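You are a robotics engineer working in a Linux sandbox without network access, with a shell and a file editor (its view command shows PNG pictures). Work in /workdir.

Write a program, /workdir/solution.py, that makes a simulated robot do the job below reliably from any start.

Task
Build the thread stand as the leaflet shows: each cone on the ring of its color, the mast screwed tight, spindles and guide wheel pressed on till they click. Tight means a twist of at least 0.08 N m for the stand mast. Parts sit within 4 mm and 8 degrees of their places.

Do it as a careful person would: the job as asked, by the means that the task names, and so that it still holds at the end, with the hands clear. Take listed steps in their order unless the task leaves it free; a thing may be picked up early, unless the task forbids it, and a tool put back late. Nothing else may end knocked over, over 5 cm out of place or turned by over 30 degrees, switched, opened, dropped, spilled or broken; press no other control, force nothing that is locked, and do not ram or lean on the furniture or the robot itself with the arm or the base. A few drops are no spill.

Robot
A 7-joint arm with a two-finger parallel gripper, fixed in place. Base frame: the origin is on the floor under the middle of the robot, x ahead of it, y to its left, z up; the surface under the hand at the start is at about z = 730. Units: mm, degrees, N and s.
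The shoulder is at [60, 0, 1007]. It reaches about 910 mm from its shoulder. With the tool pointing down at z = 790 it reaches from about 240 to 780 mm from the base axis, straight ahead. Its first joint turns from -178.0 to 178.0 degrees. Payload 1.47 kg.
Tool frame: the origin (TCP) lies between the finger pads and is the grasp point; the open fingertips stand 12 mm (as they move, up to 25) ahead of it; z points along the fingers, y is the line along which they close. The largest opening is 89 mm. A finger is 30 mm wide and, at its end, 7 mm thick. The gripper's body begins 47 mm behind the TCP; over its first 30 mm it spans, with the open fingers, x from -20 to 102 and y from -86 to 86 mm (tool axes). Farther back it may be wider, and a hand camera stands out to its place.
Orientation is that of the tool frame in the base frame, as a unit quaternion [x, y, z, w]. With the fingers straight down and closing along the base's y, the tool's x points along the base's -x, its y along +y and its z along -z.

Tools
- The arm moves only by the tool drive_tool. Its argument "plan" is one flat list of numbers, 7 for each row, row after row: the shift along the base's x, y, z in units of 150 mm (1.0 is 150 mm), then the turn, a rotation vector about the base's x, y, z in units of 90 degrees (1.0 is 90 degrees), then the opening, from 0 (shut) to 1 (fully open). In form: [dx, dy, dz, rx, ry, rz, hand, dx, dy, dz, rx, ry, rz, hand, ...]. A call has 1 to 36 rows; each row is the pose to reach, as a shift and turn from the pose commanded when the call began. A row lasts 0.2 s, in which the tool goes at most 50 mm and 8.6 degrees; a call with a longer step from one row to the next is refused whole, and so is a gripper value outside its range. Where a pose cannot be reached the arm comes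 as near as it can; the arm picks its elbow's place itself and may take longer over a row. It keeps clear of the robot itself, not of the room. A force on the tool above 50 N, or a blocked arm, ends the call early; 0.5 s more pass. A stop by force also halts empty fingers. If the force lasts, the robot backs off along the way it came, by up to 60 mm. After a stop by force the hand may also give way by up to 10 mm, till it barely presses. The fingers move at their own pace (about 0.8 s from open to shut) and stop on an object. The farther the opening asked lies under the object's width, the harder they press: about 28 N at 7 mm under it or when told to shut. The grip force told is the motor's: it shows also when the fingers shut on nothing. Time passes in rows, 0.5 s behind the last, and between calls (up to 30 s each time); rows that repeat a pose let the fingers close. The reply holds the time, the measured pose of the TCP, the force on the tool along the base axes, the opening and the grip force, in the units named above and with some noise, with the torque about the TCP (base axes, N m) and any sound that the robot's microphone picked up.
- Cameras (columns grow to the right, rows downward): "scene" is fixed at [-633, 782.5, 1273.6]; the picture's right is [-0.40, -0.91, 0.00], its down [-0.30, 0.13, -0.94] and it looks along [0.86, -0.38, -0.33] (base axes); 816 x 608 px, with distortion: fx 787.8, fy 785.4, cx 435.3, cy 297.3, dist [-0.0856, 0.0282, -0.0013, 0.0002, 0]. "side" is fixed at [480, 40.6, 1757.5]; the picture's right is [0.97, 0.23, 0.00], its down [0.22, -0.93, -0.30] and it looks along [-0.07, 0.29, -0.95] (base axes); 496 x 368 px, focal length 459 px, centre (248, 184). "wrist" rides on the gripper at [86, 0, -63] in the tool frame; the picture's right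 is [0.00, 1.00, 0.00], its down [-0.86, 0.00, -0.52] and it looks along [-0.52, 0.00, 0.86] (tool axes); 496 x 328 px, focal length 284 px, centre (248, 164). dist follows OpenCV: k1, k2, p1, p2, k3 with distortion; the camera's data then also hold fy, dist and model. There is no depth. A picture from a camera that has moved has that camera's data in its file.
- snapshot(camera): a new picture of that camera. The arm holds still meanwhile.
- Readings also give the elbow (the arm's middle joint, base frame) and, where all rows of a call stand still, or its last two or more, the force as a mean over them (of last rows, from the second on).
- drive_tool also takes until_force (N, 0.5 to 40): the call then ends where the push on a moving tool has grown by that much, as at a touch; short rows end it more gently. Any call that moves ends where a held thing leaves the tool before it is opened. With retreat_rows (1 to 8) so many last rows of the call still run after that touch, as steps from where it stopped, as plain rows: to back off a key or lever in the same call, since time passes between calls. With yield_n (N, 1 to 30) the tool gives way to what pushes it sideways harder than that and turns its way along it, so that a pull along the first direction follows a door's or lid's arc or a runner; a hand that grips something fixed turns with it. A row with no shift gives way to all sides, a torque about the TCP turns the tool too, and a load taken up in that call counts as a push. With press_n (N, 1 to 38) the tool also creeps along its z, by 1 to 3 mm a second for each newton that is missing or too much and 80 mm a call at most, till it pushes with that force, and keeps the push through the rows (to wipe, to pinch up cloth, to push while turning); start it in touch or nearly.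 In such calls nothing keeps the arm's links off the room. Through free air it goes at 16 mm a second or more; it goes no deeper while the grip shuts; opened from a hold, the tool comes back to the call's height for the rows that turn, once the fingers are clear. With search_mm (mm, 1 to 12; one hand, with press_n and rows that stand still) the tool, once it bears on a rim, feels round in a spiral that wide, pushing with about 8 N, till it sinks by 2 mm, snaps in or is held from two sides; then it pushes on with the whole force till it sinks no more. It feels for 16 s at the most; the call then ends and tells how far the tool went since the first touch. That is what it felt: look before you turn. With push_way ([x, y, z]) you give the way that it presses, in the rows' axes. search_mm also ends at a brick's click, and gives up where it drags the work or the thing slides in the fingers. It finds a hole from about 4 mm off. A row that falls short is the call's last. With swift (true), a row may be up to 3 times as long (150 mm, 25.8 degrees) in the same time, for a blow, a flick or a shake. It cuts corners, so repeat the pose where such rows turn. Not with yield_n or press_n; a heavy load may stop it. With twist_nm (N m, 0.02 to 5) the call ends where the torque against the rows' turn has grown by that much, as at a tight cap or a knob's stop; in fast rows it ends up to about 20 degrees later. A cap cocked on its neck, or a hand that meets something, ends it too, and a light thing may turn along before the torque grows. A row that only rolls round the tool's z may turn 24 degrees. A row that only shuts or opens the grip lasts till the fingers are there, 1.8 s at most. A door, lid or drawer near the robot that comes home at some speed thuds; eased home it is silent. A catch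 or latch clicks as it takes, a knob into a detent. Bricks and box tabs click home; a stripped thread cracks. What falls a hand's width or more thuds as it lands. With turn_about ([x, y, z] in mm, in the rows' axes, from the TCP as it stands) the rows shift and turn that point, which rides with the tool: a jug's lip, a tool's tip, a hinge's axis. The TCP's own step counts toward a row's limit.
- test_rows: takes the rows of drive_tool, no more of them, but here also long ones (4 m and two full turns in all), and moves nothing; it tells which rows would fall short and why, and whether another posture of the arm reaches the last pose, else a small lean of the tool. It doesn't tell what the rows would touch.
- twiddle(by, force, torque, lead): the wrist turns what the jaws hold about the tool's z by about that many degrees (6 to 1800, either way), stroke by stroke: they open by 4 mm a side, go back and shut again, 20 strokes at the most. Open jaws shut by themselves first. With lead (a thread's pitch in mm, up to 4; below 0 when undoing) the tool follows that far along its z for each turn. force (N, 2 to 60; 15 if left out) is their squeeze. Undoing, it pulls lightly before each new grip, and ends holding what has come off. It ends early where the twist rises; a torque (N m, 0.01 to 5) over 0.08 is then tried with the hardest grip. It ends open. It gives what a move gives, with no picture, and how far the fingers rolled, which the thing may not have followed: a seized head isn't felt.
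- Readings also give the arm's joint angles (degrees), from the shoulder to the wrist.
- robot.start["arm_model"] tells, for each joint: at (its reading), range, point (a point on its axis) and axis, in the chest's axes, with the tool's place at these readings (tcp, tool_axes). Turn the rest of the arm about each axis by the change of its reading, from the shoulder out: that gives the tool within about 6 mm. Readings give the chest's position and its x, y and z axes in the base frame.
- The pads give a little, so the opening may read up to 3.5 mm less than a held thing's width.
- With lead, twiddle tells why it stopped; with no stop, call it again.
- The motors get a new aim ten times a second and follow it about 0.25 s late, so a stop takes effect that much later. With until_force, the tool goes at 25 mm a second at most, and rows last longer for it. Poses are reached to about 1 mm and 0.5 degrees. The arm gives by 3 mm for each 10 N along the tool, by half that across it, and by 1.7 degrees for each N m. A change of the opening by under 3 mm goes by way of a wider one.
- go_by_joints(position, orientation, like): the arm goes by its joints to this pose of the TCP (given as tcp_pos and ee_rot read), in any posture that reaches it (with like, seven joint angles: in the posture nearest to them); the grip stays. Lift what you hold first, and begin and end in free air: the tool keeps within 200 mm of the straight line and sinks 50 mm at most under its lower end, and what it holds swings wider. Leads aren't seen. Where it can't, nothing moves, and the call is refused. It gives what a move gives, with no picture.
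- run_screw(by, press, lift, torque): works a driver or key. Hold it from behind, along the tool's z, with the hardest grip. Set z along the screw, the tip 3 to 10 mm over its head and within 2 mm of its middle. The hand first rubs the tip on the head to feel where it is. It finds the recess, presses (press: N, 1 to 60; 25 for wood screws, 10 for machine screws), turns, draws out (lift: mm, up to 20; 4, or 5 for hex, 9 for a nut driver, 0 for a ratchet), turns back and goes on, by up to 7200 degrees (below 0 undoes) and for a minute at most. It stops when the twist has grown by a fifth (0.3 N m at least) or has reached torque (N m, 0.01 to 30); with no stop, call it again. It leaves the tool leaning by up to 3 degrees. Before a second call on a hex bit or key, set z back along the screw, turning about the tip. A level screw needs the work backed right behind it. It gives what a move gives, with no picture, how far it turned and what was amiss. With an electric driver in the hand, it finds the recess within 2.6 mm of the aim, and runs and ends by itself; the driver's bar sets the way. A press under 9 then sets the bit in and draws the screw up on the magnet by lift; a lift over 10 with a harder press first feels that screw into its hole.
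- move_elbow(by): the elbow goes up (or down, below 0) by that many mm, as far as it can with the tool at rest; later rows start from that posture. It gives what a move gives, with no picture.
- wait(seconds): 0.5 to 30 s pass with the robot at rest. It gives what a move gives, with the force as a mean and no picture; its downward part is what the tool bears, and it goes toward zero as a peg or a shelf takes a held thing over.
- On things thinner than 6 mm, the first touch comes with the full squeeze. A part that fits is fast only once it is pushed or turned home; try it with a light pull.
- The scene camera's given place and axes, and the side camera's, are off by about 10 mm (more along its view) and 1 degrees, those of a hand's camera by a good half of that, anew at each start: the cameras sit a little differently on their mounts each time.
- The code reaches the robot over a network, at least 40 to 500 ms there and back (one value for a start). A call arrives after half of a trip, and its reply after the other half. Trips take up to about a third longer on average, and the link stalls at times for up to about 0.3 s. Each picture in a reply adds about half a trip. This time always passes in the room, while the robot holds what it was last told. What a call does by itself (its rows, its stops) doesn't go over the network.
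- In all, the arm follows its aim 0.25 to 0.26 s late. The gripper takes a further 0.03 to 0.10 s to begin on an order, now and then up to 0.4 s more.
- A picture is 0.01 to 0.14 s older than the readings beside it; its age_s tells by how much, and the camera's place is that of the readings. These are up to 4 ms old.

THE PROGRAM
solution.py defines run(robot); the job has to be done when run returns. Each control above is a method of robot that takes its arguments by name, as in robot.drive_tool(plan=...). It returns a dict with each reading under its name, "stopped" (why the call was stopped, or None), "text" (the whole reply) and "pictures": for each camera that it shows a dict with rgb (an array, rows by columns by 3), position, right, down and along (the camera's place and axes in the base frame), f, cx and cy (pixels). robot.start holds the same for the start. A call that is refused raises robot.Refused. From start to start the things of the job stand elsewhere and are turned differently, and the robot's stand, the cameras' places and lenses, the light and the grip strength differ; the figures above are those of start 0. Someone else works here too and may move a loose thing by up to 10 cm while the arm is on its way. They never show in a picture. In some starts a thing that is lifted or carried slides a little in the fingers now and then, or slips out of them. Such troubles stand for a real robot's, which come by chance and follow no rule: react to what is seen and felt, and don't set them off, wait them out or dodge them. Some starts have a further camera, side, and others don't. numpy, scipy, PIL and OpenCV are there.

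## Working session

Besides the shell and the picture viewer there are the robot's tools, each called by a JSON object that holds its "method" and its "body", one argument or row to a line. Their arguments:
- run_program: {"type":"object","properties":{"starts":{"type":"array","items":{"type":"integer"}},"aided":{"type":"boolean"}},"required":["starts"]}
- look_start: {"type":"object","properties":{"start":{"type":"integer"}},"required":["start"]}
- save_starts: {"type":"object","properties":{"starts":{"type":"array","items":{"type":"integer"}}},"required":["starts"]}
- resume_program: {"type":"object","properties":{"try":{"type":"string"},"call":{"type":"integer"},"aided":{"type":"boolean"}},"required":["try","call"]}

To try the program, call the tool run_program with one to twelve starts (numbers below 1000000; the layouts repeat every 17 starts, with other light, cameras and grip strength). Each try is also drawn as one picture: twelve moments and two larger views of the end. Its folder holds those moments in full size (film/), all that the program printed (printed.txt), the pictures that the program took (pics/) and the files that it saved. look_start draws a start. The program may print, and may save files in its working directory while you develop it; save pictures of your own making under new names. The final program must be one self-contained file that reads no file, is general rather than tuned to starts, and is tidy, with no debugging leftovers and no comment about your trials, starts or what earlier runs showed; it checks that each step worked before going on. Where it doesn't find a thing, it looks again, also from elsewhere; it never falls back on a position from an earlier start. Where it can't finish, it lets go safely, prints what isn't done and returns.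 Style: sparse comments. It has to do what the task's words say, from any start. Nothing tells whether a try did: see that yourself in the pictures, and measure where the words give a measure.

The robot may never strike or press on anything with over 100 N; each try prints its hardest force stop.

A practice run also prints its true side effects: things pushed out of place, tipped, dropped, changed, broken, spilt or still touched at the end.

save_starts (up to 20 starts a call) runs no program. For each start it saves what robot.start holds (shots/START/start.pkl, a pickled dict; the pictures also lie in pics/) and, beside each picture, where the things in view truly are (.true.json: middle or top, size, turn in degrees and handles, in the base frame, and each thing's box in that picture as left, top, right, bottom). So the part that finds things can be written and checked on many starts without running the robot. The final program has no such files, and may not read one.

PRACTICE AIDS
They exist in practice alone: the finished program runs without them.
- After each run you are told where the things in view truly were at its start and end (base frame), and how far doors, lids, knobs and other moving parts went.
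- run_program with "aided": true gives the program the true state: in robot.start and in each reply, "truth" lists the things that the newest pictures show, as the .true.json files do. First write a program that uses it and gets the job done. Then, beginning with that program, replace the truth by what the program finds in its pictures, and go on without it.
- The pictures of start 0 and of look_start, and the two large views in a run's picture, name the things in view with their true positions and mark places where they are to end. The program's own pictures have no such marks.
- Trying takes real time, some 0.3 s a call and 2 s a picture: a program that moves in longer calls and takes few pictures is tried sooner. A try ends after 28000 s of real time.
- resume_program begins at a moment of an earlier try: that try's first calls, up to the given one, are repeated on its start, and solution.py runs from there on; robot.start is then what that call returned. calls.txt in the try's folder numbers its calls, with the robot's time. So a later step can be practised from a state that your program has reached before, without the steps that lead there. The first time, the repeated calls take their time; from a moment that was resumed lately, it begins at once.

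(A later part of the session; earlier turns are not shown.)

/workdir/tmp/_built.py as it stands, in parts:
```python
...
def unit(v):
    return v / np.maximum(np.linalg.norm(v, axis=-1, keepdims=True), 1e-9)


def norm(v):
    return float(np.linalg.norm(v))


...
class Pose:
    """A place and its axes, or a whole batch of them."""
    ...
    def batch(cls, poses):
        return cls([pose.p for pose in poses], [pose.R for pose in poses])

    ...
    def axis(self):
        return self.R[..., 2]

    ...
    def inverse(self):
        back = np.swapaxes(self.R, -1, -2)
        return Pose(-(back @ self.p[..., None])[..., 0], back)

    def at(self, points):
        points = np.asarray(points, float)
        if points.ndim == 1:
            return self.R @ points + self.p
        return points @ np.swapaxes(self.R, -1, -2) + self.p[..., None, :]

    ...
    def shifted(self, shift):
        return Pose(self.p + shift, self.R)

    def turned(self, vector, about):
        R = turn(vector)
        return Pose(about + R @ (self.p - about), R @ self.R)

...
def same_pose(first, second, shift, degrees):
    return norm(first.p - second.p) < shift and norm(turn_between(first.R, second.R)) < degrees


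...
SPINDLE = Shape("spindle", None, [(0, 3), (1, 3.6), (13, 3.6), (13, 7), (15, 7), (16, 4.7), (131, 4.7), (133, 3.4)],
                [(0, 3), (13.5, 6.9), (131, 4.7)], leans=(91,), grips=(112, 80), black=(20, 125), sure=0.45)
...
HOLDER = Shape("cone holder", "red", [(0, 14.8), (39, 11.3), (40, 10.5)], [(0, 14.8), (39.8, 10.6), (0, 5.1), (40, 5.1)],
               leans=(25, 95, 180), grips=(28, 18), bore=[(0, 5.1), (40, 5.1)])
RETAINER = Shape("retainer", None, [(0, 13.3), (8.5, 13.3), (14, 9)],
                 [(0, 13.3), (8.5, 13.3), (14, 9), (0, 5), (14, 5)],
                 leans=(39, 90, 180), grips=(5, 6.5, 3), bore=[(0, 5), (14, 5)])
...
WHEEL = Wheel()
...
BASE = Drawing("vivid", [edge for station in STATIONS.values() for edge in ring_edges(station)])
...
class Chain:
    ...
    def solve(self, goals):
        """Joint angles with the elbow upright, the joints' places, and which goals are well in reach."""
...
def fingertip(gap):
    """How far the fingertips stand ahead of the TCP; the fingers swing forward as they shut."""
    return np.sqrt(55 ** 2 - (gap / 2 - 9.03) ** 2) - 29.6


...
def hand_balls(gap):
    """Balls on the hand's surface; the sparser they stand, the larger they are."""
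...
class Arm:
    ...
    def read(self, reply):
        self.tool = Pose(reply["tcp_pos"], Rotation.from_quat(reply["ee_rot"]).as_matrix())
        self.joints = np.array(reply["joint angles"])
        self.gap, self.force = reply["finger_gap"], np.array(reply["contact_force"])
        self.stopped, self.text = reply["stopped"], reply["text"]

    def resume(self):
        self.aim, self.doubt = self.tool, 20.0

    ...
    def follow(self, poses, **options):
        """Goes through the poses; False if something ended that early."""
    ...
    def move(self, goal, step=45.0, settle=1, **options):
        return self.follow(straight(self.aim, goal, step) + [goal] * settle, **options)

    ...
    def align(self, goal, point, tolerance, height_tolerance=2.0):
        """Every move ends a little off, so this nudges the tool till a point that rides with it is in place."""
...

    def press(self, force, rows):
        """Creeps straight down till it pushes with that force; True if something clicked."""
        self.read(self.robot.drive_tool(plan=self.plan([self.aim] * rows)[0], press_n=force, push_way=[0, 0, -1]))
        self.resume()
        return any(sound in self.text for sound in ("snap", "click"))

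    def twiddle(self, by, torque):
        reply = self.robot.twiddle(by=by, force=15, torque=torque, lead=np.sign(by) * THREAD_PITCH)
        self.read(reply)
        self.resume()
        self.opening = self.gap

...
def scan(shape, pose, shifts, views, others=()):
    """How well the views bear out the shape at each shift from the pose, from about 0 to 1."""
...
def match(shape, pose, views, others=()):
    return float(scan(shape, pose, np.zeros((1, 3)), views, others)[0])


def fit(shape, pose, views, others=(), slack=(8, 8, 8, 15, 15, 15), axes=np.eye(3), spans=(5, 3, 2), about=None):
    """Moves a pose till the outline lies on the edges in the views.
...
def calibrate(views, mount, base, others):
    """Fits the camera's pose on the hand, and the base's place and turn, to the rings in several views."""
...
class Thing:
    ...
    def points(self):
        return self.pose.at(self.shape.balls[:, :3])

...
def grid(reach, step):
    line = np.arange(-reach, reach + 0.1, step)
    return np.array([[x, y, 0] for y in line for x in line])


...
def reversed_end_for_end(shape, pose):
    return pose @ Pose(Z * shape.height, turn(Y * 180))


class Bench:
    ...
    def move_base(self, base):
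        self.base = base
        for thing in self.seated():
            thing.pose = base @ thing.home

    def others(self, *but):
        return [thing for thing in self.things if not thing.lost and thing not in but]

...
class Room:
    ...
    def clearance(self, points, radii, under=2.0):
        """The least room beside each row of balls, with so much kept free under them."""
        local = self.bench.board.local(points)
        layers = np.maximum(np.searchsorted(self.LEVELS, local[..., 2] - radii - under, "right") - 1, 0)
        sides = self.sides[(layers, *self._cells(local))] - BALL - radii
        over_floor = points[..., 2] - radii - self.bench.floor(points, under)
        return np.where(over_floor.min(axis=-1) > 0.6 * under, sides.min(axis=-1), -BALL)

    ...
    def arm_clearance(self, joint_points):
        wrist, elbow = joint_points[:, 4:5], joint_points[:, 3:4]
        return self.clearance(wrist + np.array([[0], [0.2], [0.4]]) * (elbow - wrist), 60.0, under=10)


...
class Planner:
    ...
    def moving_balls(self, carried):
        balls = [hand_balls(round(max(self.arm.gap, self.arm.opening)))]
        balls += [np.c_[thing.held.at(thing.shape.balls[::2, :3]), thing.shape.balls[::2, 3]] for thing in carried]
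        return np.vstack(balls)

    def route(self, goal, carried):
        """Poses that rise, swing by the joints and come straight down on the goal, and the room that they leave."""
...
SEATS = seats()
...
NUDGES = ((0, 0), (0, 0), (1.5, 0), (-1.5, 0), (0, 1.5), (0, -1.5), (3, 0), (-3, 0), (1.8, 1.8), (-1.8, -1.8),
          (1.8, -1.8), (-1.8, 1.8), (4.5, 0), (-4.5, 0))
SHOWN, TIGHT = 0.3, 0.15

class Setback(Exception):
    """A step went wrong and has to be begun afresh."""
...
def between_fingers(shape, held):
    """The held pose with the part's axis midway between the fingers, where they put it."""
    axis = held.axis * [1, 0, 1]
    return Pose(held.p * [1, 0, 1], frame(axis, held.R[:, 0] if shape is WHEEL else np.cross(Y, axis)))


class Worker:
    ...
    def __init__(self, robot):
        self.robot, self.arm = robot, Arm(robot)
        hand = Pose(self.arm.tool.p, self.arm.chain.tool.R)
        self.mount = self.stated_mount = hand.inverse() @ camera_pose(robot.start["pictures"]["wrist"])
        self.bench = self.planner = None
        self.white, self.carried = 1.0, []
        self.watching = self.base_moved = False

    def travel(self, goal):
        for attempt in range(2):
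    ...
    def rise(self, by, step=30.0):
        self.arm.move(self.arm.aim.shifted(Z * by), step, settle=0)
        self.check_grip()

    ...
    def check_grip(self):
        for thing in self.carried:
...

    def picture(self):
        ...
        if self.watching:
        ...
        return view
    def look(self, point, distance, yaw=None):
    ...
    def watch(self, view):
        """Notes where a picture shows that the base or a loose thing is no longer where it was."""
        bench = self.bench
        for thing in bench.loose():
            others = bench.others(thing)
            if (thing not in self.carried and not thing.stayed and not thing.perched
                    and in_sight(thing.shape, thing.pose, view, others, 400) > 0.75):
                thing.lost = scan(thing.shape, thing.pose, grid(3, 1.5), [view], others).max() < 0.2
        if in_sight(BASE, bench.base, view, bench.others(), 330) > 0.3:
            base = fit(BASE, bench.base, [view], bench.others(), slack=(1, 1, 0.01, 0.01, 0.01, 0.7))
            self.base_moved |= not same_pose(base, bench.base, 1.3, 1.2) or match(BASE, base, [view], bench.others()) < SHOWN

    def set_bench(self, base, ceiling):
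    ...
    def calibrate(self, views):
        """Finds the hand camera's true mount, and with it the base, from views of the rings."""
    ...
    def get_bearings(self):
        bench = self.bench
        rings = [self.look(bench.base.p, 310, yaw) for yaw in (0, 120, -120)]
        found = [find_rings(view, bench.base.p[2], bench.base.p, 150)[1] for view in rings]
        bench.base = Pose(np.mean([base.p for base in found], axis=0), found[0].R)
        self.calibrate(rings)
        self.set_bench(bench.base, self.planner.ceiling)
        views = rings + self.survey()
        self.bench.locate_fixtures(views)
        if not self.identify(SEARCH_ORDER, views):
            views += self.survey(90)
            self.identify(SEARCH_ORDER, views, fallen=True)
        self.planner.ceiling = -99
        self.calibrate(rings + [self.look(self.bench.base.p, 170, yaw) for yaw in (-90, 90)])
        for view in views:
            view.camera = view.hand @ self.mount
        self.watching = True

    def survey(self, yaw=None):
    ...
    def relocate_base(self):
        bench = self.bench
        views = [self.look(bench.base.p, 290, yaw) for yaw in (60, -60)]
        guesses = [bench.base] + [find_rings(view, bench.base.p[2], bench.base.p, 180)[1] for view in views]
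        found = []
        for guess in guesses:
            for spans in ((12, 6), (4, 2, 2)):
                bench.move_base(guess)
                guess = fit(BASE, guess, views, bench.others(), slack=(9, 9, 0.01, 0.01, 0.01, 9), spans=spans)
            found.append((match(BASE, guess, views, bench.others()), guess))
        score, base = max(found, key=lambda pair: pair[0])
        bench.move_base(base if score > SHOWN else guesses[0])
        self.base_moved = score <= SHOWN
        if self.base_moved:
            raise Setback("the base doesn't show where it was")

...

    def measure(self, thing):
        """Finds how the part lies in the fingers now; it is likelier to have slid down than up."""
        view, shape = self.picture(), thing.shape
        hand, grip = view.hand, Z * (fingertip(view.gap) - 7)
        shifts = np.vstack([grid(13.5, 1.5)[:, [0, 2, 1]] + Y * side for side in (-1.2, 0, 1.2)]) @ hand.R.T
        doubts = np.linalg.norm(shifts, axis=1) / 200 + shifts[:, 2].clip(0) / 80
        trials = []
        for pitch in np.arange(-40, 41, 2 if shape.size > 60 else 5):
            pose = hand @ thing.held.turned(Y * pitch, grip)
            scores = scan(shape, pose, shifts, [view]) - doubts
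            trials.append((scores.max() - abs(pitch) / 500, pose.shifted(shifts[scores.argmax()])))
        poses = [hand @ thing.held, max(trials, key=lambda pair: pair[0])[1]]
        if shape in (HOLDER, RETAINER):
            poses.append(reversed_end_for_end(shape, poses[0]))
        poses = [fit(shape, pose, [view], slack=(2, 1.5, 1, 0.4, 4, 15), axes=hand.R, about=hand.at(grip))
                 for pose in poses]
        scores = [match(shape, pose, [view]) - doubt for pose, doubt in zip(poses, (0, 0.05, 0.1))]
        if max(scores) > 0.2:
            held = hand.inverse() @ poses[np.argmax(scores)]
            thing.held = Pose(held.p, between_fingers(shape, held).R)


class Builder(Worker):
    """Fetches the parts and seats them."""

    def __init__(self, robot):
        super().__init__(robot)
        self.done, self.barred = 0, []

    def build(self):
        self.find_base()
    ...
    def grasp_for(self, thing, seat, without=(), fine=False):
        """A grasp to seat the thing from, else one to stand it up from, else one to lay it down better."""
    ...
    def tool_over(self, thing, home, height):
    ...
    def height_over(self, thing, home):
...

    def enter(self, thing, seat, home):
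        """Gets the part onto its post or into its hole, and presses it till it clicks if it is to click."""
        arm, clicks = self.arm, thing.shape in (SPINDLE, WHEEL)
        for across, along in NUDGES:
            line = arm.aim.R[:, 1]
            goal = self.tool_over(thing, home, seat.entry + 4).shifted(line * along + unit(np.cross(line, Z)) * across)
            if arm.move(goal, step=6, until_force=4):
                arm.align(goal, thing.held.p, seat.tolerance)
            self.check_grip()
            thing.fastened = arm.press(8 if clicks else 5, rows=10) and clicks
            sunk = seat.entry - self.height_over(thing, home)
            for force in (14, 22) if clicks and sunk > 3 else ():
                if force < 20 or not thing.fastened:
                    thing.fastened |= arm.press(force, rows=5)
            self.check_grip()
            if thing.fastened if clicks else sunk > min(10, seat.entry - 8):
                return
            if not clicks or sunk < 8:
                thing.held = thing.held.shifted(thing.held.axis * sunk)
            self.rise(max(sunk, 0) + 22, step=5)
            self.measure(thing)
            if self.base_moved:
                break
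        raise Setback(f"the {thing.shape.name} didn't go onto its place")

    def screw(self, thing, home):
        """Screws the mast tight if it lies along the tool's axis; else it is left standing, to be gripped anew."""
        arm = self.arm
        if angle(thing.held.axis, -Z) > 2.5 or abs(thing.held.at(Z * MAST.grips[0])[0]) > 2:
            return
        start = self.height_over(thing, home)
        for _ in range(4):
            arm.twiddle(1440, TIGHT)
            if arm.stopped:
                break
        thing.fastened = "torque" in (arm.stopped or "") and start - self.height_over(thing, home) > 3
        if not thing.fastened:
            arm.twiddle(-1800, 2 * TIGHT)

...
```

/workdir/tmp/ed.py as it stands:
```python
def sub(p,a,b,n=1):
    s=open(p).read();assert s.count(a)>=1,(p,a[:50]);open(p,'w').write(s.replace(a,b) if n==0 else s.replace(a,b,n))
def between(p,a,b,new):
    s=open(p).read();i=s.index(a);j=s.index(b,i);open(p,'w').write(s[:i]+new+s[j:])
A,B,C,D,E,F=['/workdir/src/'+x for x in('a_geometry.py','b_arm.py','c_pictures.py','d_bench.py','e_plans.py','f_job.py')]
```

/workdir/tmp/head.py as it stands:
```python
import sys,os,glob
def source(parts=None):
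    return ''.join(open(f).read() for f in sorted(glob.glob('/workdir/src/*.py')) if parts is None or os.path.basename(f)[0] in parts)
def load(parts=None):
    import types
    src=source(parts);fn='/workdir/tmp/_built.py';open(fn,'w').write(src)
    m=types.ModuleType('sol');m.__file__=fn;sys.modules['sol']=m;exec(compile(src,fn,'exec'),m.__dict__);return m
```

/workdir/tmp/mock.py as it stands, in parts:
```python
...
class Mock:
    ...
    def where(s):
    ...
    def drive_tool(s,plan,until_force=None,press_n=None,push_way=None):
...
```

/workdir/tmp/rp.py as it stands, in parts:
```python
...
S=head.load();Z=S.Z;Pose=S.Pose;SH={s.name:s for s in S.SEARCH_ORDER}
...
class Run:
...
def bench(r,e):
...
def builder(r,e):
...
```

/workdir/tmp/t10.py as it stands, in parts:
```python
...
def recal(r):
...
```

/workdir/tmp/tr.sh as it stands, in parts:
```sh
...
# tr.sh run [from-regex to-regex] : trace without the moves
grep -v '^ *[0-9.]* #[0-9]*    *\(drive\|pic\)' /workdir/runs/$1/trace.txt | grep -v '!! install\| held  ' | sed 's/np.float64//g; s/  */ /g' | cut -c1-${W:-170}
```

```bash
cd /workdir/tmp; export OMP_NUM_THREADS=1 OPENBLAS_NUM_THREADS=1; python3 - <<'E'
from ed import *
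sub(F,'''        self.set_bench(bench.base, self.planner.ceiling)
        views = rings + self.survey()
''','''        self.set_bench(bench.base, self.planner.ceiling)
        views = rings + self.survey()
        self.calibrate(views)
''')
sub(F,'''        self.calibrate(rings + [self.look(self.bench.base.p, 170, yaw) for yaw in (-90, 90)])
        for view in views:
            view.camera = view.hand @ self.mount
''','''        self.calibrate(views + [self.look(self.bench.base.p, 170, yaw) for yaw in (-90, 90)])
''')
sub(F,'''        self.watching = self.base_moved = False
''','''        self.watching = self.base_moved = False
        self.leeway = 1.3
''')
sub(F,'''            self.base_moved |= not same_pose(base, bench.base, 1.3, 1.2) or match(BASE, base, [view], bench.others()) < SHOWN
''','''            in_place = same_pose(base, bench.base, self.leeway, self.leeway)
            self.base_moved |= not in_place or match(BASE, base, [view], bench.others()) < SHOWN / self.leeway
''')
sub(F,'''        bench.move_base(base if score > SHOWN else guesses[0])
''','''        stayed = same_pose(base, guesses[0], 0.6, 0.6)
        self.leeway *= 1.4 if stayed else 1
        bench.move_base(base if score > SHOWN and not stayed else guesses[0])
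''')
between(F,'    def measure(self, thing):','class Builder','''    def measure(self, thing):
        """Finds how the part lies in the fingers now; it is likelier to have slid down than up or aside."""
        view, shape = self.picture(), thing.shape
        hand, grip = view.hand, Z * (fingertip(view.gap) - 7)
        shifts = np.vstack([grid(13.5, 1.5)[:, [0, 2, 1]] + Y * side for side in (-1.2, 0, 1.2)]) @ hand.R.T
        doubts = np.linalg.norm(shifts[:, :2], axis=1) / 60 + abs(shifts[:, 2]) / np.where(shifts[:, 2] > 0, 60, 200)
        trials = []
        for pitch in np.arange(-40, 41, 2 if shape.size > 60 else 5):
            pose = hand @ thing.held.turned(Y * pitch, grip)
            scores = scan(shape, pose, shifts, [view]) - doubts
            best = scores.argmax()
            trials.append((scores[best] - abs(pitch) / 500, pose.shifted(shifts[best]), 0.04 + doubts[best] / 2))
        guesses = [(hand @ thing.held, 0), max(trials, key=lambda trial: trial[0])[1:]]
        if shape in (HOLDER, RETAINER):
            guesses.append((reversed_end_for_end(shape, hand @ thing.held), 0.1))
        poses = [fit(shape, pose, [view], slack=(0.5, 1.5, 0.6, 0.4, 4, 15), axes=hand.R, about=hand.at(grip))
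                 for pose, _ in guesses]
        scores = [match(shape, pose, [view]) - doubt for pose, (_, doubt) in zip(poses, guesses)]
        if max(scores) > 0.2:
            held = hand.inverse() @ poses[np.argmax(scores)]
            thing.held = Pose(held.p, between_fingers(shape, held).R)


''')
E
cat > t12.py <<'E'
from t10 import *
import types
def H(p): return '[%.1f %.1f %.1f|%.1f]'%(*p.p,np.degrees(np.arctan2(p.axis[0],-p.axis[2])))
for name in sys.argv[1:]:
    r=Run(name);recal(r);E=r.ev['list'];print(name);last=None
    for k,e in enumerate(E):
        if e['kind']=='measure':
            v=r.view(e['pic']+1);b=builder(r,e);t=b.bench.things[e['index']];h0=t.held
            if E[k-1]['kind']=='measure' and last is not None: t.held=last
            b.picture=lambda:v;h=t.held;b.measure(t);last=t.held
            print('  ',e['done'],t.shape.name[:8],'prior',H(h),'old',H(Pose(*E[k+1]['things'][e['index']]['held'])),'new',H(t.held),'%.2f'%S.match(t.shape,v.hand@t.held,[v]))
E
python3 t12.py 012_start13 012_start1 012_start3
```

```text
012_start13
   0 spindle prior [-0.6 0.0 123.1|0.1] old [-1.4 -0.5 123.0|-2.0] new [-1.7 -0.2 123.1|0.7] 0.60
   0 spindle prior [-1.7 -0.2 123.1|0.7] old [-2.7 -0.5 123.1|-1.3] new [-3.2 -0.3 123.0|1.4] 0.58
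   0 spindle prior [-3.2 -0.3 123.0|1.4] old [-3.5 -0.4 123.1|-0.9] new [-3.8 -0.2 122.9|1.8] 0.61
   0 spindle prior [-3.8 -0.2 122.9|1.8] old [-4.5 -0.6 123.1|-0.3] new [-4.9 -0.3 122.9|2.4] 0.62
   0 spindle prior [-4.9 -0.3 122.9|2.4] old [-5.3 -0.5 122.9|0.2] new [-5.9 -0.2 122.8|2.9] 0.55
   0 spindle prior [-5.9 -0.2 122.8|2.9] old [-6.6 -0.5 122.8|1.0] new [-6.9 -0.3 122.8|3.4] 0.58
   1 spindle prior [0.5 -0.0 123.9|-0.1] old [-0.3 -0.6 123.9|-2.1] new [-0.5 -0.3 123.8|0.4] 0.59
   1 spindle prior [-0.5 -0.3 123.8|0.4] old [-1.7 -0.6 123.8|-1.3] new [-2.0 -0.4 123.7|1.2] 0.60
   2 spindle prior [-1.3 -0.0 123.9|0.2] old [-4.0 -0.5 124.1|-4.1] new [-2.6 -0.3 123.9|0.8] 0.62
   2 spindle prior [-2.6 -0.3 123.9|0.8] old [-5.1 -0.2 123.6|-1.0] new [-8.0 0.1 126.6|3.9] 0.56
   3 felt pad prior [0.3 -0.0 25.2|0.2] old [-0.4 -0.6 25.3|0.3] new [0.1 -0.1 24.9|0.3] 0.68
   4 felt pad prior [-0.0 0.0 25.2|0.0] old [-1.7 -0.6 25.0|0.1] new [-1.7 -0.0 25.0|0.2] 0.62
   5 felt pad prior [0.2 -0.0 24.4|-0.0] old [-1.8 -0.5 24.1|0.3] new [-1.7 -0.0 24.1|0.5] 0.53
   6 cone hol prior [-0.1 0.0 39.8|-0.0] old [-1.5 -0.5 39.7|-0.0] new [-0.8 -0.1 39.1|0.3] 0.60
   7 cone hol prior [-0.2 0.0 39.0|0.1] old [-1.9 -0.6 39.0|-0.2] new [-0.7 -0.1 38.1|0.1] 0.62
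   8 cone hol prior [-0.8 0.0 39.8|-0.0] old [-2.6 -0.6 36.9|-0.0] new [-1.9 -0.1 38.8|1.2] 0.62
   8 cone hol prior [-1.9 -0.1 38.8|1.2] old [-3.0 -0.6 36.7|0.3] new [-2.0 -0.1 38.7|1.4] 0.64
   8 cone hol prior [-2.0 -0.1 38.7|1.4] old [-3.3 -0.6 33.2|2.5] new [-2.5 -0.2 38.8|3.0] 0.66
   8 cone hol prior [-2.5 -0.2 38.8|3.0] old [-3.9 -0.6 37.6|2.5] new [-2.7 -0.2 38.8|3.2] 0.65
   8 cone hol prior [-2.7 -0.2 38.8|3.2] old [-5.4 -0.6 38.9|8.2] new [-4.7 -0.3 38.8|9.1] 0.65
   8 cone hol prior [-4.7 -0.3 38.8|9.1] old [-5.2 -0.6 37.4|9.4] new [-5.1 -0.3 38.8|10.4] 0.60
   8 cone hol prior [-5.1 -0.3 38.8|10.4] old [-6.9 -0.5 39.9|12.2] new [-6.0 -0.2 38.7|13.2] 0.57
012_start1
   0 spindle prior [-0.2 0.0 124.0|-0.1] old [-0.3 1.0 123.9|-0.3] new [-0.2 1.1 123.8|-0.1] 0.60
   1 spindle prior [0.3 0.0 123.3|0.1] old [0.4 1.1 123.0|-0.2] new [0.5 1.1 123.1|-0.1] 0.61
   1 spindle prior [0.5 1.1 123.1|-0.1] old [-0.2 0.6 123.2|0.2] new [-0.1 0.6 123.2|0.2] 0.59
   2 spindle prior [0.1 -0.0 123.5|-0.3] old [0.1 1.0 123.4|-0.4] new [0.2 1.0 123.4|-0.4] 0.62
   3 felt pad prior [1.2 -0.0 24.6|-0.1] old [0.8 1.0 24.3|-0.2] new [1.0 1.0 24.2|-0.2] 0.65
   4 felt pad prior [-0.1 -0.0 24.3|0.1] old [-0.5 1.1 24.1|0.1] new [-0.3 1.1 24.0|0.1] 0.71
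   5 felt pad prior [0.3 0.0 24.7|-0.1] old [-0.4 1.0 24.3|1.1] new [-0.1 1.0 24.2|1.2] 0.54
   6 cone hol prior [0.9 0.0 39.2|-0.3] old [0.5 1.0 39.0|-0.8] new [0.8 1.0 38.9|-0.8] 0.60
   7 cone hol prior [0.6 0.0 38.8|-0.0] old [0.3 1.0 38.6|-0.4] new [0.5 1.0 38.5|-0.3] 0.61
   8 cone hol prior [-8.0 0.0 38.2|14.9] old [-8.3 1.1 38.1|14.5] new [-8.1 1.2 38.0|14.6] 0.47
   9 blue con prior [-0.4 -0.0 67.4|0.2] old [-2.4 1.1 67.2|1.1] new [-1.6 1.1 66.8|1.1] 0.53
   10 green co prior [0.2 -0.0 67.6|-0.1] old [-0.9 1.1 67.0|0.8] new [-0.9 1.1 67.1|0.8] 0.49
   11 gold con prior [1.1 -0.0 67.7|-0.1] old [-0.4 1.0 67.7|0.6] new [0.2 1.0 67.4|0.7] 0.53
   12 retainer prior [-10.8 -0.0 26.5|-0.2] old [-10.0 1.0 26.2|0.6] new [-10.6 1.0 26.7|0.6] 0.55
   13 retainer prior [-0.6 -0.0 27.7|0.2] old [0.5 1.0 27.9|-0.2] new [-0.2 1.0 28.3|0.5] 0.57
   14 retainer prior [13.7 0.0 28.0|-30.3] old [12.7 1.1 25.5|-29.9] new [13.8 1.1 28.2|-29.6] 0.50
   14 retainer prior [13.8 1.1 28.2|-29.6] old [13.8 1.1 25.3|-30.6] new [13.9 1.1 28.1|-29.6] 0.49
   14 retainer prior [13.9 1.1 28.1|-29.6] old [13.1 1.0 26.4|-30.0] new [14.0 1.0 28.0|-29.8] 0.50
   14 retainer prior [14.0 1.0 28.0|-29.8] old [13.3 1.1 24.8|-30.2] new [14.1 1.1 27.9|-29.9] 0.49
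   14 retainer prior [14.1 1.1 27.9|-29.9] old [6.8 1.0 21.8|-29.1] new [14.1 1.1 27.9|-29.9] 0.49
   14 retainer prior [14.1 1.1 27.9|-29.9] old [12.4 1.0 26.7|-29.6] new [14.2 1.1 27.8|-30.0] 0.52
   14 retainer prior [14.2 1.1 27.8|-30.0] old [14.6 1.0 27.6|-30.2] new [14.2 1.1 27.8|-29.9] 0.51
   14 retainer prior [14.2 1.1 27.8|-29.9] old [13.3 1.0 25.4|-30.5] new [14.3 1.1 27.6|-30.3] 0.50
   14 retainer prior [14.3 1.1 27.6|-30.3] old [13.9 1.1 25.9|-30.5] new [14.3 1.1 27.6|-30.3] 0.51
   14 retainer prior [14.3 1.1 27.6|-30.3] old [14.0 1.1 25.1|-30.8] new [14.4 1.1 27.6|-30.4] 0.50
   14 retainer prior [14.4 1.1 27.6|-30.4] old [16.3 1.1 26.5|-31.9] new [14.4 1.1 27.5|-30.4] 0.48
   14 retainer prior [14.4 1.1 27.5|-30.4] old [14.9 1.1 27.0|-30.8] new [14.4 1.1 27.5|-30.5] 0.46
   15 mast prior [-0.1 0.0 175.3|0.1] old [0.0 1.4 175.2|0.2] new [-0.0 1.4 175.4|0.1] 0.46
   16 guide wh prior [0.5 0.0 36.8|-0.0] old [1.7 0.8 36.9|-0.7] new [1.0 0.5 37.3|-0.3] 0.54
012_start3
   0 spindle prior [0.8 0.0 123.4|-0.2] old [0.4 0.9 123.2|-0.4] new [0.6 0.7 123.0|-0.2] 0.59
   1 spindle prior [-0.3 0.0 123.2|0.2] old [-0.4 1.1 122.8|0.3] new [-0.3 1.0 123.2|0.2] 0.55
   1 spindle prior [-0.3 1.0 123.2|0.2] old [-0.5 0.9 122.8|0.4] new [-0.6 0.9 123.2|0.4] 0.56
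   2 spindle prior [1.0 0.0 122.6|-0.2] old [-4.0 1.1 128.1|5.1] new [0.4 1.0 122.6|0.1] 0.54
   2 spindle prior [0.4 1.0 122.6|0.1] old [-3.5 1.1 122.0|5.1] new [-0.1 0.9 122.6|0.3] 0.57
   2 spindle prior [-0.1 0.9 122.6|0.3] old [-2.2 0.8 121.7|4.1] new [-1.6 0.8 124.0|1.2] 0.53
   2 spindle prior [-1.6 0.8 124.0|1.2] old [-3.3 1.0 121.7|4.6] new [-3.5 1.0 124.0|2.2] 0.57
   3 felt pad prior [0.1 0.0 24.4|0.0] old [-0.2 1.0 24.3|-0.1] new [-0.0 0.8 24.3|-0.1] 0.61
   4 felt pad prior [0.0 0.0 24.5|-0.0] old [-0.6 1.0 24.1|-0.3] new [-0.3 0.8 24.0|-0.2] 0.59
   5 felt pad prior [-0.1 -0.0 27.0|-0.1] old [-2.2 1.0 26.0|-0.0] new [-1.2 0.7 25.4|0.2] 0.61
   6 cone hol prior [0.6 -0.0 38.6|-0.0] old [-0.1 0.9 30.4|-0.7] new [0.5 0.7 38.2|-0.6] 0.63
   6 cone hol prior [0.5 0.7 38.2|-0.6] old [-0.8 1.0 38.9|0.4] new [-0.0 0.8 38.3|0.9] 0.63
   7 cone hol prior [-0.9 0.0 38.6|0.1] old [-1.7 1.0 35.6|-0.5] new [-1.1 0.8 38.2|-0.2] 0.63
   7 cone hol prior [-1.1 0.8 38.2|-0.2] old [-3.2 1.0 36.8|-0.1] new [-1.4 0.8 38.3|0.6] 0.63
   7 cone hol prior [-1.4 0.8 38.3|0.6] old [-2.0 1.0 28.7|2.9] new [-2.2 0.8 38.4|2.7] 0.63
   7 cone hol prior [-2.2 0.8 38.4|2.7] old [-2.6 0.9 36.1|2.5] new [-2.3 0.8 38.5|2.8] 0.63
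   7 cone hol prior [-2.3 0.8 38.5|2.8] old [-4.1 1.0 38.7|7.4] new [-3.8 0.8 38.6|7.4] 0.60
   8 cone hol prior [0.2 -0.0 40.2|-0.2] old [-0.9 1.0 37.5|-0.6] new [-0.4 0.8 39.6|0.1] 0.64
   8 cone hol prior [-0.4 0.8 39.6|0.1] old [-1.1 1.0 32.8|-0.6] new [-0.5 0.8 39.7|-0.1] 0.64
   8 cone hol prior [-0.5 0.8 39.7|-0.1] old [-1.0 1.0 36.9|-0.6] new [-0.5 0.8 39.8|-0.2] 0.64
   8 cone hol prior [-0.5 0.8 39.8|-0.2] old [-2.1 1.1 37.0|-1.1] new [-0.6 0.8 39.8|-0.2] 0.65
   8 cone hol prior [-0.6 0.8 39.8|-0.2] old [-2.6 1.0 40.5|3.5] new [-2.0 0.8 40.0|3.9] 0.61
```

```bash
cd /workdir/tmp; export OMP_NUM_THREADS=1 OPENBLAS_NUM_THREADS=1; cat > t13.py <<'E'
from t10 import *
np.set_printoptions(precision=1)
for name in sys.argv[1:]:
    r=Run(name);recal(r);E=r.ev['list'];print(name)
    for st in range(3):
        out=[];home=r.base@S.SEATS[st].home;last=None
        for k,e in enumerate(E):
            if e['done']<15 and e['done']%3==st and(e['kind']=='confirm' or e['kind']=='measure' and e['done']>2) and (e['kind'],e['done'])!=last:
                last=e['kind'],e['done'];v=r.view(e['pic']+1);b=bench(r,e);t=b.things[e['index']]
                if e['kind']=='confirm': t.pose=r.base@S.SEATS[e['done']].home
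                else: t.pose=v.hand@t.held
                o=[x for x in b.others() if not(x.shape is S.SPINDLE and S.norm(x.pose.p-home.p)<9)]
                p=S.fit(S.SPINDLE,home,[v],o,slack=(.05,.05,.05,2,2,15),about=home.at(Z*13))
                out.append('%s%d%s%.2f'%(e['kind'][0],e['done'],(p.at(Z*133)-home.at(Z*133))[:2],S.match(S.SPINDLE,p,[v],o)))
        print('  ',' '.join(out))
E
python3 t13.py 012_start13 012_start1 012_start3; grep -n 'install 14' -A 22 ../runs/012_start1/trace.txt | sed 's/np.float64//g; s/  */ /g' | cut -c1-200
```

```text
012_start13
   c0[-0.   0.7]0.74 m3[-0.4  0.8]0.69 c3[0.  0.1]0.56 m6[-0.1  0.2]0.49 c6[0.2 0.1]0.68
   c1[0.4 0.8]0.72 m4[0.2 0.3]0.68 c4[-0.  -0.1]0.65 m7[0.  0.2]0.54 c7[ 0.3 -0.3]0.53
   c2[0.1 0.6]0.75 m5[0.4 0.4]0.70 c5[0.4 0.6]0.64 m8[0.4 0.8]0.58 c8[0.4 0.6]0.63
012_start1
   c0[0.3 0.4]0.73 m3[0.1 0.4]0.69 c3[-0.2  0.3]0.61 m6[-0.3  0.5]0.53 c6[ 0.7 -0.2]0.65 m9[-0.4 -0.2]0.32 c9[0.2 0.2]0.36 m12[ 0.5 -0.3]0.35 c12[-0.2  0.1]0.37
   c1[0.4 0.8]0.71 m4[-0.4  0.1]0.67 c4[0.3 1. ]0.56 m7[0.1 0.7]0.50 c7[-0.   0.2]0.54 m10[-0.5  0.1]0.41 c10[0.3 0.2]0.43 m13[ 0.4 -0.1]0.45 c13[ 0.3 -0.2]0.48
   c2[0.4 0.9]0.74 m5[-0.1  0.3]0.70 c5[-0.4 -0.3]0.52 m8[-0. -1.]0.42 c8[0.2 0.5]0.61 m11[-0.1  0. ]0.38 c11[-0.1  0.4]0.47 m14[-0.3  0. ]0.40 c14[-0.5 -0.1]0.39
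012_start3
   c0[ 0.4 -0.2]0.72 m3[0.9 0. ]0.71 c3[-0.3  0.4]0.65 m6[0.2 0.2]0.48 c6[-0.2 -0.6]0.53
   c1[0.5 0.1]0.74 m4[1.  0.2]0.70 c4[0.  0.2]0.65 m7[ 0.4 -0. ]0.60 c7[ 0.2 -0. ]0.63
   c2[0.1 0.1]0.76 m5[-0.7  1. ]0.72 c5[ 0.1 -0.5]0.61 m8[0.3 0.1]0.62 c8[ 0.3 -0.1]0.65
406: 528.2 #342 ==== install 14 retainer
407- 534.5 #344 drive 22 follow<travel<fetch<install [507.1, -207.8, 838.1] F [-0.2, -0.1, -0.1] gap 44.9 J3 -9 J7 82 
408- 534.5 #345 pic 60 picture<inspect<fetch<install
409- 534.5 #345 inspected retainer [546.8 -196.1 741.0] tilt 0.0@145 mid [ 546.8 -196.1 748. ]
410- 539.2 #347 drive 12 follow<travel<pick<fetch [545.6, -195.4, 795.9] F [-0.5, 0.3, -0.1] gap 44.9 J3 -3 J7 77 
411- 541.1 #348 drive 4 {'until_force': 5} follow<lower<pick<fetch [544.7, -197.1, 772.0] F [-0.8, 0.3, -0.6] gap 44.9 J3 -2 J7 70 
412- 542.5 #349 drive 2 set_opening<pick<fetch<install [544.7, -197.1, 772.1] F [0.3, 0.4, 0.0] gap 26.9 J3 -2 J7 70 
413- 543.9 #350 drive 4 follow<move<rise<pick [545.1, -195.5, 801.6] F [-0.2, -1.6, -0.2] gap 26.9 J3 -4 J7 78 
414- 543.9 #350 picked retainer cost 9.8 width 26.6 gap 26.9 tool tilt 30 [13.7 0.0 28.0] lean -30.3
415- 547.5 #352 drive 14 follow<travel<deliver<install [495.3, -1.0, 932.3] F [0.1, -0.6, -1.2] gap 26.9 J3 -5 J7 83 
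416- 547.5 #352 held [13.7 0.0 28.0] lean -30.3
417- 547.5 #353 pic 61 picture<measure<deliver<install
418- 547.5 #353 measured [14.1 1.1 27.8] lean -29.9
419- 549.2 #354 drive 4 {'until_force': 4} follow<move<enter<deliver [496.7, -0.9, 916.3] F [0.0, -1.0, 0.0] gap 26.9 J3 -5 J7 81 
420- 550.0 #355 drive 1 follow<align<enter<deliver [496.8, -1.0, 915.6] F [-0.3, 0.8, 0.1] gap 26.9 J3 -5 J7 81 
421- 550.9 #356 drive 1 follow<align<enter<deliver [496.7, -1.0, 915.6] F [-0.2, 0.1, 0.5] gap 26.9 J3 -5 J7 81 
422- 551.7 #357 drive 1 follow<align<enter<deliver [496.8, -0.9, 916.4] F [-0.6, -0.7, 0.5] gap 26.9 J3 -5 J7 81 
423- 552.5 #358 drive 1 follow<align<enter<deliver [495.9, -1.7, 916.6] F [0.5, -0.7, -0.6] gap 26.9 J3 -6 J7 81 
424- 555.0 #359 drive 10 {'press_n': 5} press<enter<deliver<install [495.9, -1.9, 909.4] F [-1.7, 0.7, 6.3] gap 26.9 J3 -6 J7 80 
425- 556.6 #360 drive 5 follow<move<rise<enter [496.1, -0.6, 931.7] F [0.2, -0.2, 0.3] gap 26.9 J3 -5 J7 83 
426- 556.6 #360 held [12.7 1.1 25.5] lean -29.9
427- 556.6 #361 pic 62 picture<measure<enter<deliver
428- 556.6 #361 measured [14.8 1.1 27.1] lean -30.6
```

```bash
cd /workdir/tmp; export OMP_NUM_THREADS=1 OPENBLAS_NUM_THREADS=1; python3 - <<'E'
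from ed import *
between(F,'    def enter(self, thing, seat, home):','    def screw(','''    def enter(self, thing, seat, home):
        """Gets the part onto its post or into its hole, trying round about if it bears on the rim."""
        arm = self.arm
        for across, along in NUDGES:
            line = arm.aim.R[:, 1]
            goal = self.tool_over(thing, home, seat.entry + 4).shifted(line * along + unit(np.cross(line, Z)) * across)
            if arm.move(goal, step=6, until_force=4):
                arm.align(goal, thing.held.p, seat.tolerance)
            entered = self.push(thing, seat, home)
            self.check_grip()
            if entered:
                return
            sunk = seat.entry - self.height_over(thing, home)
            if sunk < -1.5:
                thing.held = thing.held.shifted(thing.held.axis * sunk)
            self.rise(max(sunk, 0) + 22, step=5)
            self.measure(thing)
            if self.base_moved:
                break
        raise Setback(f"the {thing.shape.name} didn't go onto its place")

    def push(self, thing, seat, home):
        """Presses on as long as the part seems to be going in; True once it slides freely, or has clicked."""
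        clicks = thing.shape in (SPINDLE, WHEEL)
        for step, (force, least) in enumerate(CLICK_PUSHES if clicks else SLIDE_PUSHES):
            self.check_grip()
            thing.fastened |= self.arm.press(force, rows=5 if step else 10, give_way=step > 0) and clicks
            sunk = seat.entry - self.height_over(thing, home)
            if thing.fastened and step if clicks else sunk > min(10, seat.entry - 8):
                return True
            if sunk < least:
                break
        return thing.fastened

''')
sub(F,'SHOWN, TIGHT =','''# Each push's force, and how far the part must have sunk for the next push to follow.
CLICK_PUSHES, SLIDE_PUSHES = ((8, 2), (12, 7), (16, 7), (22, 7)), ((5, 1), (8, 1.5), (9, 1.5), (10, 3), (10, 5), (10, 7))
SHOWN, TIGHT =''')
between(B,'    def press(self','    def twiddle','''    def press(self, force, rows, give_way=False):
        """Creeps straight down till it pushes with that force; True if something clicked."""
        sideways = self.force * [1, 1, 0]
        shift = unit(sideways) * min(0.3 * norm(sideways), 0.9) * (give_way and norm(sideways) > 1.2)
        plan = self.plan([self.aim.shifted(shift)] * rows)[0]
        self.read(self.robot.drive_tool(plan=plan, press_n=force, push_way=[0, 0, -1]))
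        self.resume()
        return any(sound in self.text for sound in ("snap", "click"))

''')
E
grep -n 'install 9' -A 14 ../runs/012_start13/trace.txt | sed 's/np.float64//g; s/  */ /g' | cut -c1-200 | head -42
cat > t14.py <<'E'
from rp import *
r=Run('012_start13');E=r.ev['list']
e=[e for e in E if e['kind']=='pick' and e['done']==9][0];b=builder(r,e);t=b.bench.things[e['index']];seat=S.SEATS[9]
print(t.pose.p,t.pose.axis,b.arm.aim.p,b.arm.joints)
g=b.grasp_for(t,seat) or b.grasp_for(t,seat,fine=True);print(g.cost,g.tool.p,g.tool.R,g.opening)
b.arm.opening=g.opening;b.arm.gap=g.opening
tips=g.tool.at(S.hand_balls(round(g.opening))[:,:3])[:,2].min();goal=g.tool.shifted(Z*max(25,t.points[:,2].max()-tips+14));print(goal.p)
print(b.planner.route(goal,[])[0])
room=b.planner.room();balls=b.planner.moving_balls([])
for end in(b.arm.aim,goal):
    P=Pose.batch([end.shifted(Z*x) for x in range(0,301,20)]);j,pts,ok=b.arm.chain.solve(P)
    print(ok*1,room.arm_clearance(pts),room.clearance(P.at(balls[:,:3]),balls[:,3],under=12),j[0],sep='\n')
E
python3 t14.py
```

```text
386: 476.5 #317 ==== install 9 blue cone
387- 485.4 #319 drive 12 follow<travel<fetch<install [13.7, 411.6, 866.7] F [-0.1, 0.2, 0.1] gap 64.2 J3 51 J7 79 
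388- 485.4 #320 pic 56 picture<inspect<fetch<install
389- 485.4 #320 inspected blue cone [62.5 462.3 759.4] tilt 98.0@-138 mid [ 30.7 434.7 753.5]
390- 492.4 #321 drive 6 follow<move<rise<rise_to [12.8, 415.2, 1026.2] F [0.1, -0.2, -0.4] gap 64.2 J3 36 J7 59 
391- 494.0 #322 go_by 0 unwind<travel<pick<fetch [12.5, 413.9, 1026.1] F [-0.1, 0.7, 0.3] gap 64.2 J3 3 J7 73 
392- 494.0 #322 !! pick Setback there is no clear way for the hand
393- 494.0 #322 !! pick Setback there is no clear way for the hand
394- 494.0 #322 !! install Setback there is no clear way for the hand
395- 495.9 #323 drive 5 follow<move<rise<persist [13.6, 412.7, 1085.6] F [-0.5, 0.4, -0.9] gap 64.2 J3 4 J7 69 
396: 495.9 #323 ==== install 9 blue cone
397- 495.9 #323 !! install Setback there is no clear way for the hand
398- 502.7 #324 drive 5 follow<move<rise<persist [13.2, 413.3, 1144.4] F [0.0, 0.0, -0.1] gap 64.2 J3 4 J7 67 
399: 502.7 #324 ==== install 9 blue cone
400- 502.7 #324 !! install Setback there is no clear way for the hand
401- 509.3 #325 drive 5 follow<move<rise<persist [12.5, 414.3, 1204.7] F [0.1, -0.6, -0.2] gap 64.2 J3 5 J7 64 
402: 509.3 #325 ==== install 9 blue cone
403- 509.3 #325 !! install Setback there is no clear way for the hand
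404- 515.8 #326 drive 5 follow<move<rise<persist [11.2, 414.5, 1254.1] F [-0.2, -0.6, 0.4] gap 64.2 J3 7 J7 62 ["out of reach, approached as far as the arm can: row 5 (row 5: the arm would meet the ro
405: 515.8 #326 ==== install 9 blue cone
406- 515.8 #326 !! install Setback there is no clear way for the hand
407- 521.7 #327 drive 5 follow<move<rise<persist [11.2, 414.4, 1254.1] F [0.0, -0.9, 0.1] gap 64.2 J3 7 J7 62 ["out of reach, approached as far as the arm can: row 1 (row 1: the arm would meet the rob
408: 521.7 #327 ==== install 9 blue cone
409- 521.7 #327 !! install Setback there is no clear way for the hand
410- 527.4 #328 drive 5 follow<move<rise<persist [11.3, 414.4, 1254.1] F [-0.2, 0.2, -0.3] gap 64.2 J3 7 J7 62 ["out of reach, approached as far as the arm can: row 1 (row 1: the arm would meet the ro
411: 527.4 #328 ==== install 9 blue cone
412- 527.4 #328 !! install Setback there is no clear way for the hand
413- 533.0 #329 drive 5 follow<move<rise<persist [11.2, 414.4, 1254.1] F [0.5, 0.1, -0.3] gap 64.2 J3 7 J7 62 ["out of reach, approached as far as the arm can: row 1 (row 1: the arm would meet the rob
414: 533.0 #329 ==== install 9 blue cone
415- 533.0 #329 !! install Setback there is no clear way for the hand
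416- 538.6 #330 drive 5 follow<move<rise<persist [11.2, 414.4, 1254.1] F [0.3, -0.3, 0.2] gap 64.2 J3 7 J7 62 ["out of reach, approached as far as the arm can: row 1 (row 1: the arm would meet the rob
417: 538.6 #330 ==== install 9 blue cone
418- 538.6 #330 !! install Setback there is no clear way for the hand
419- 544.2 #331 drive 5 follow<move<rise<persist [11.3, 414.4, 1254.1] F [0.2, 1.0, -0.3] gap 64.2 J3 7 J7 62 ["out of reach, approached as far as the arm can: row 1 (row 1: the arm would meet the rob
420: 544.2 #331 ==== install 9 blue cone
421- 544.2 #331 !! install Setback there is no clear way for the hand
422- 550.1 #332 drive 5 follow<move<rise<persist [11.3, 414.4, 1254.1] F [-0.2, -0.3, -0.3] gap 64.2 J3 7 J7 62 ["out of reach, approached as far as the arm can: row 1 (row 1: the arm would meet the r
423: 550.1 #332 ==== install 9 blue cone
424- 550.1 #332 !! install Setback there is no clear way for the hand
425- 555.8 #333 drive 5 follow<move<rise<persist [11.2, 414.4, 1254.1] F [0.6, -0.4, -0.2] gap 64.2 J3 7 J7 62 ["out of reach, approached as far as the arm can: row 1 (row 1: the arm would meet the ro
426: 555.8 #333 ==== install 9 blue cone
427- 555.8 #333 !! install Setback there is no clear way for the hand
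[ 62.5 462.3 759.4] [-0.7 -0.6 -0.1] [ 12.8 411.9 867.2] [ 51.4 -11.3  51.8 147.3 -21.9  30.9  79.7]
12.201998770038273 [ 16.4 422.2 760. ] [[ 0.7  0.7  0.3]
 [ 0.6 -0.8  0.3]
 [ 0.4 -0.  -0.9]] 64.78536455060929
[ 16.4 422.2 821.5]
11.0
[1 1 1 1 1 1 1 1 1 1 1 1 1 1 1 1]
[11.  9.  7.  7.  5.  3.  3.  1.  0.  0. -2. -2. -5. -5. -5. -6.]
[17. 17. 17. 17. 17. 17. 17. 17. 17. 17. 17. 17. 17. 17. 17. 17.]
[103.1  -6.7   0.  146.  -36.4  35.1  90.3]
[1 1 1 1 1 1 1 1 1 1 1 1 1 1 1 1]
[23. 21. 18. 15. 12. 10.  8.  6.  4.  4.  2.  2.  1.  1. -2. -2.]
[27. 27. 27. 27. 27. 27. 27. 27. 27. 27. 27. 27. 27. 27. 27. 27.]
[100.8   2.    0.  144.8 -44.9  28.6  98.9]
```

```bash
cd /workdir; ls runs/012_start13/film shots/13/pics; python3 tmp/mont.py /tmp/o.jpg 2 0.9 shots/13/pics/*scene.png $(ls runs/012_start13/film/* | tail -3 | head -1)
```

```text
runs/012_start13/film:
00_0s.png
01_27s.png
02_50s.png
03_103s.png
04_133s.png
05_166s.png
06_195s.png
07_246s.png
08_306s.png
09_378s.png
10_466s.png
11_561s.png

shots/13/pics:
000_scene.json
000_scene.png
000_scene.true.json
000_side.json
000_side.png
000_side.true.json
000_wrist.json
000_wrist.png
000_wrist.true.json
```

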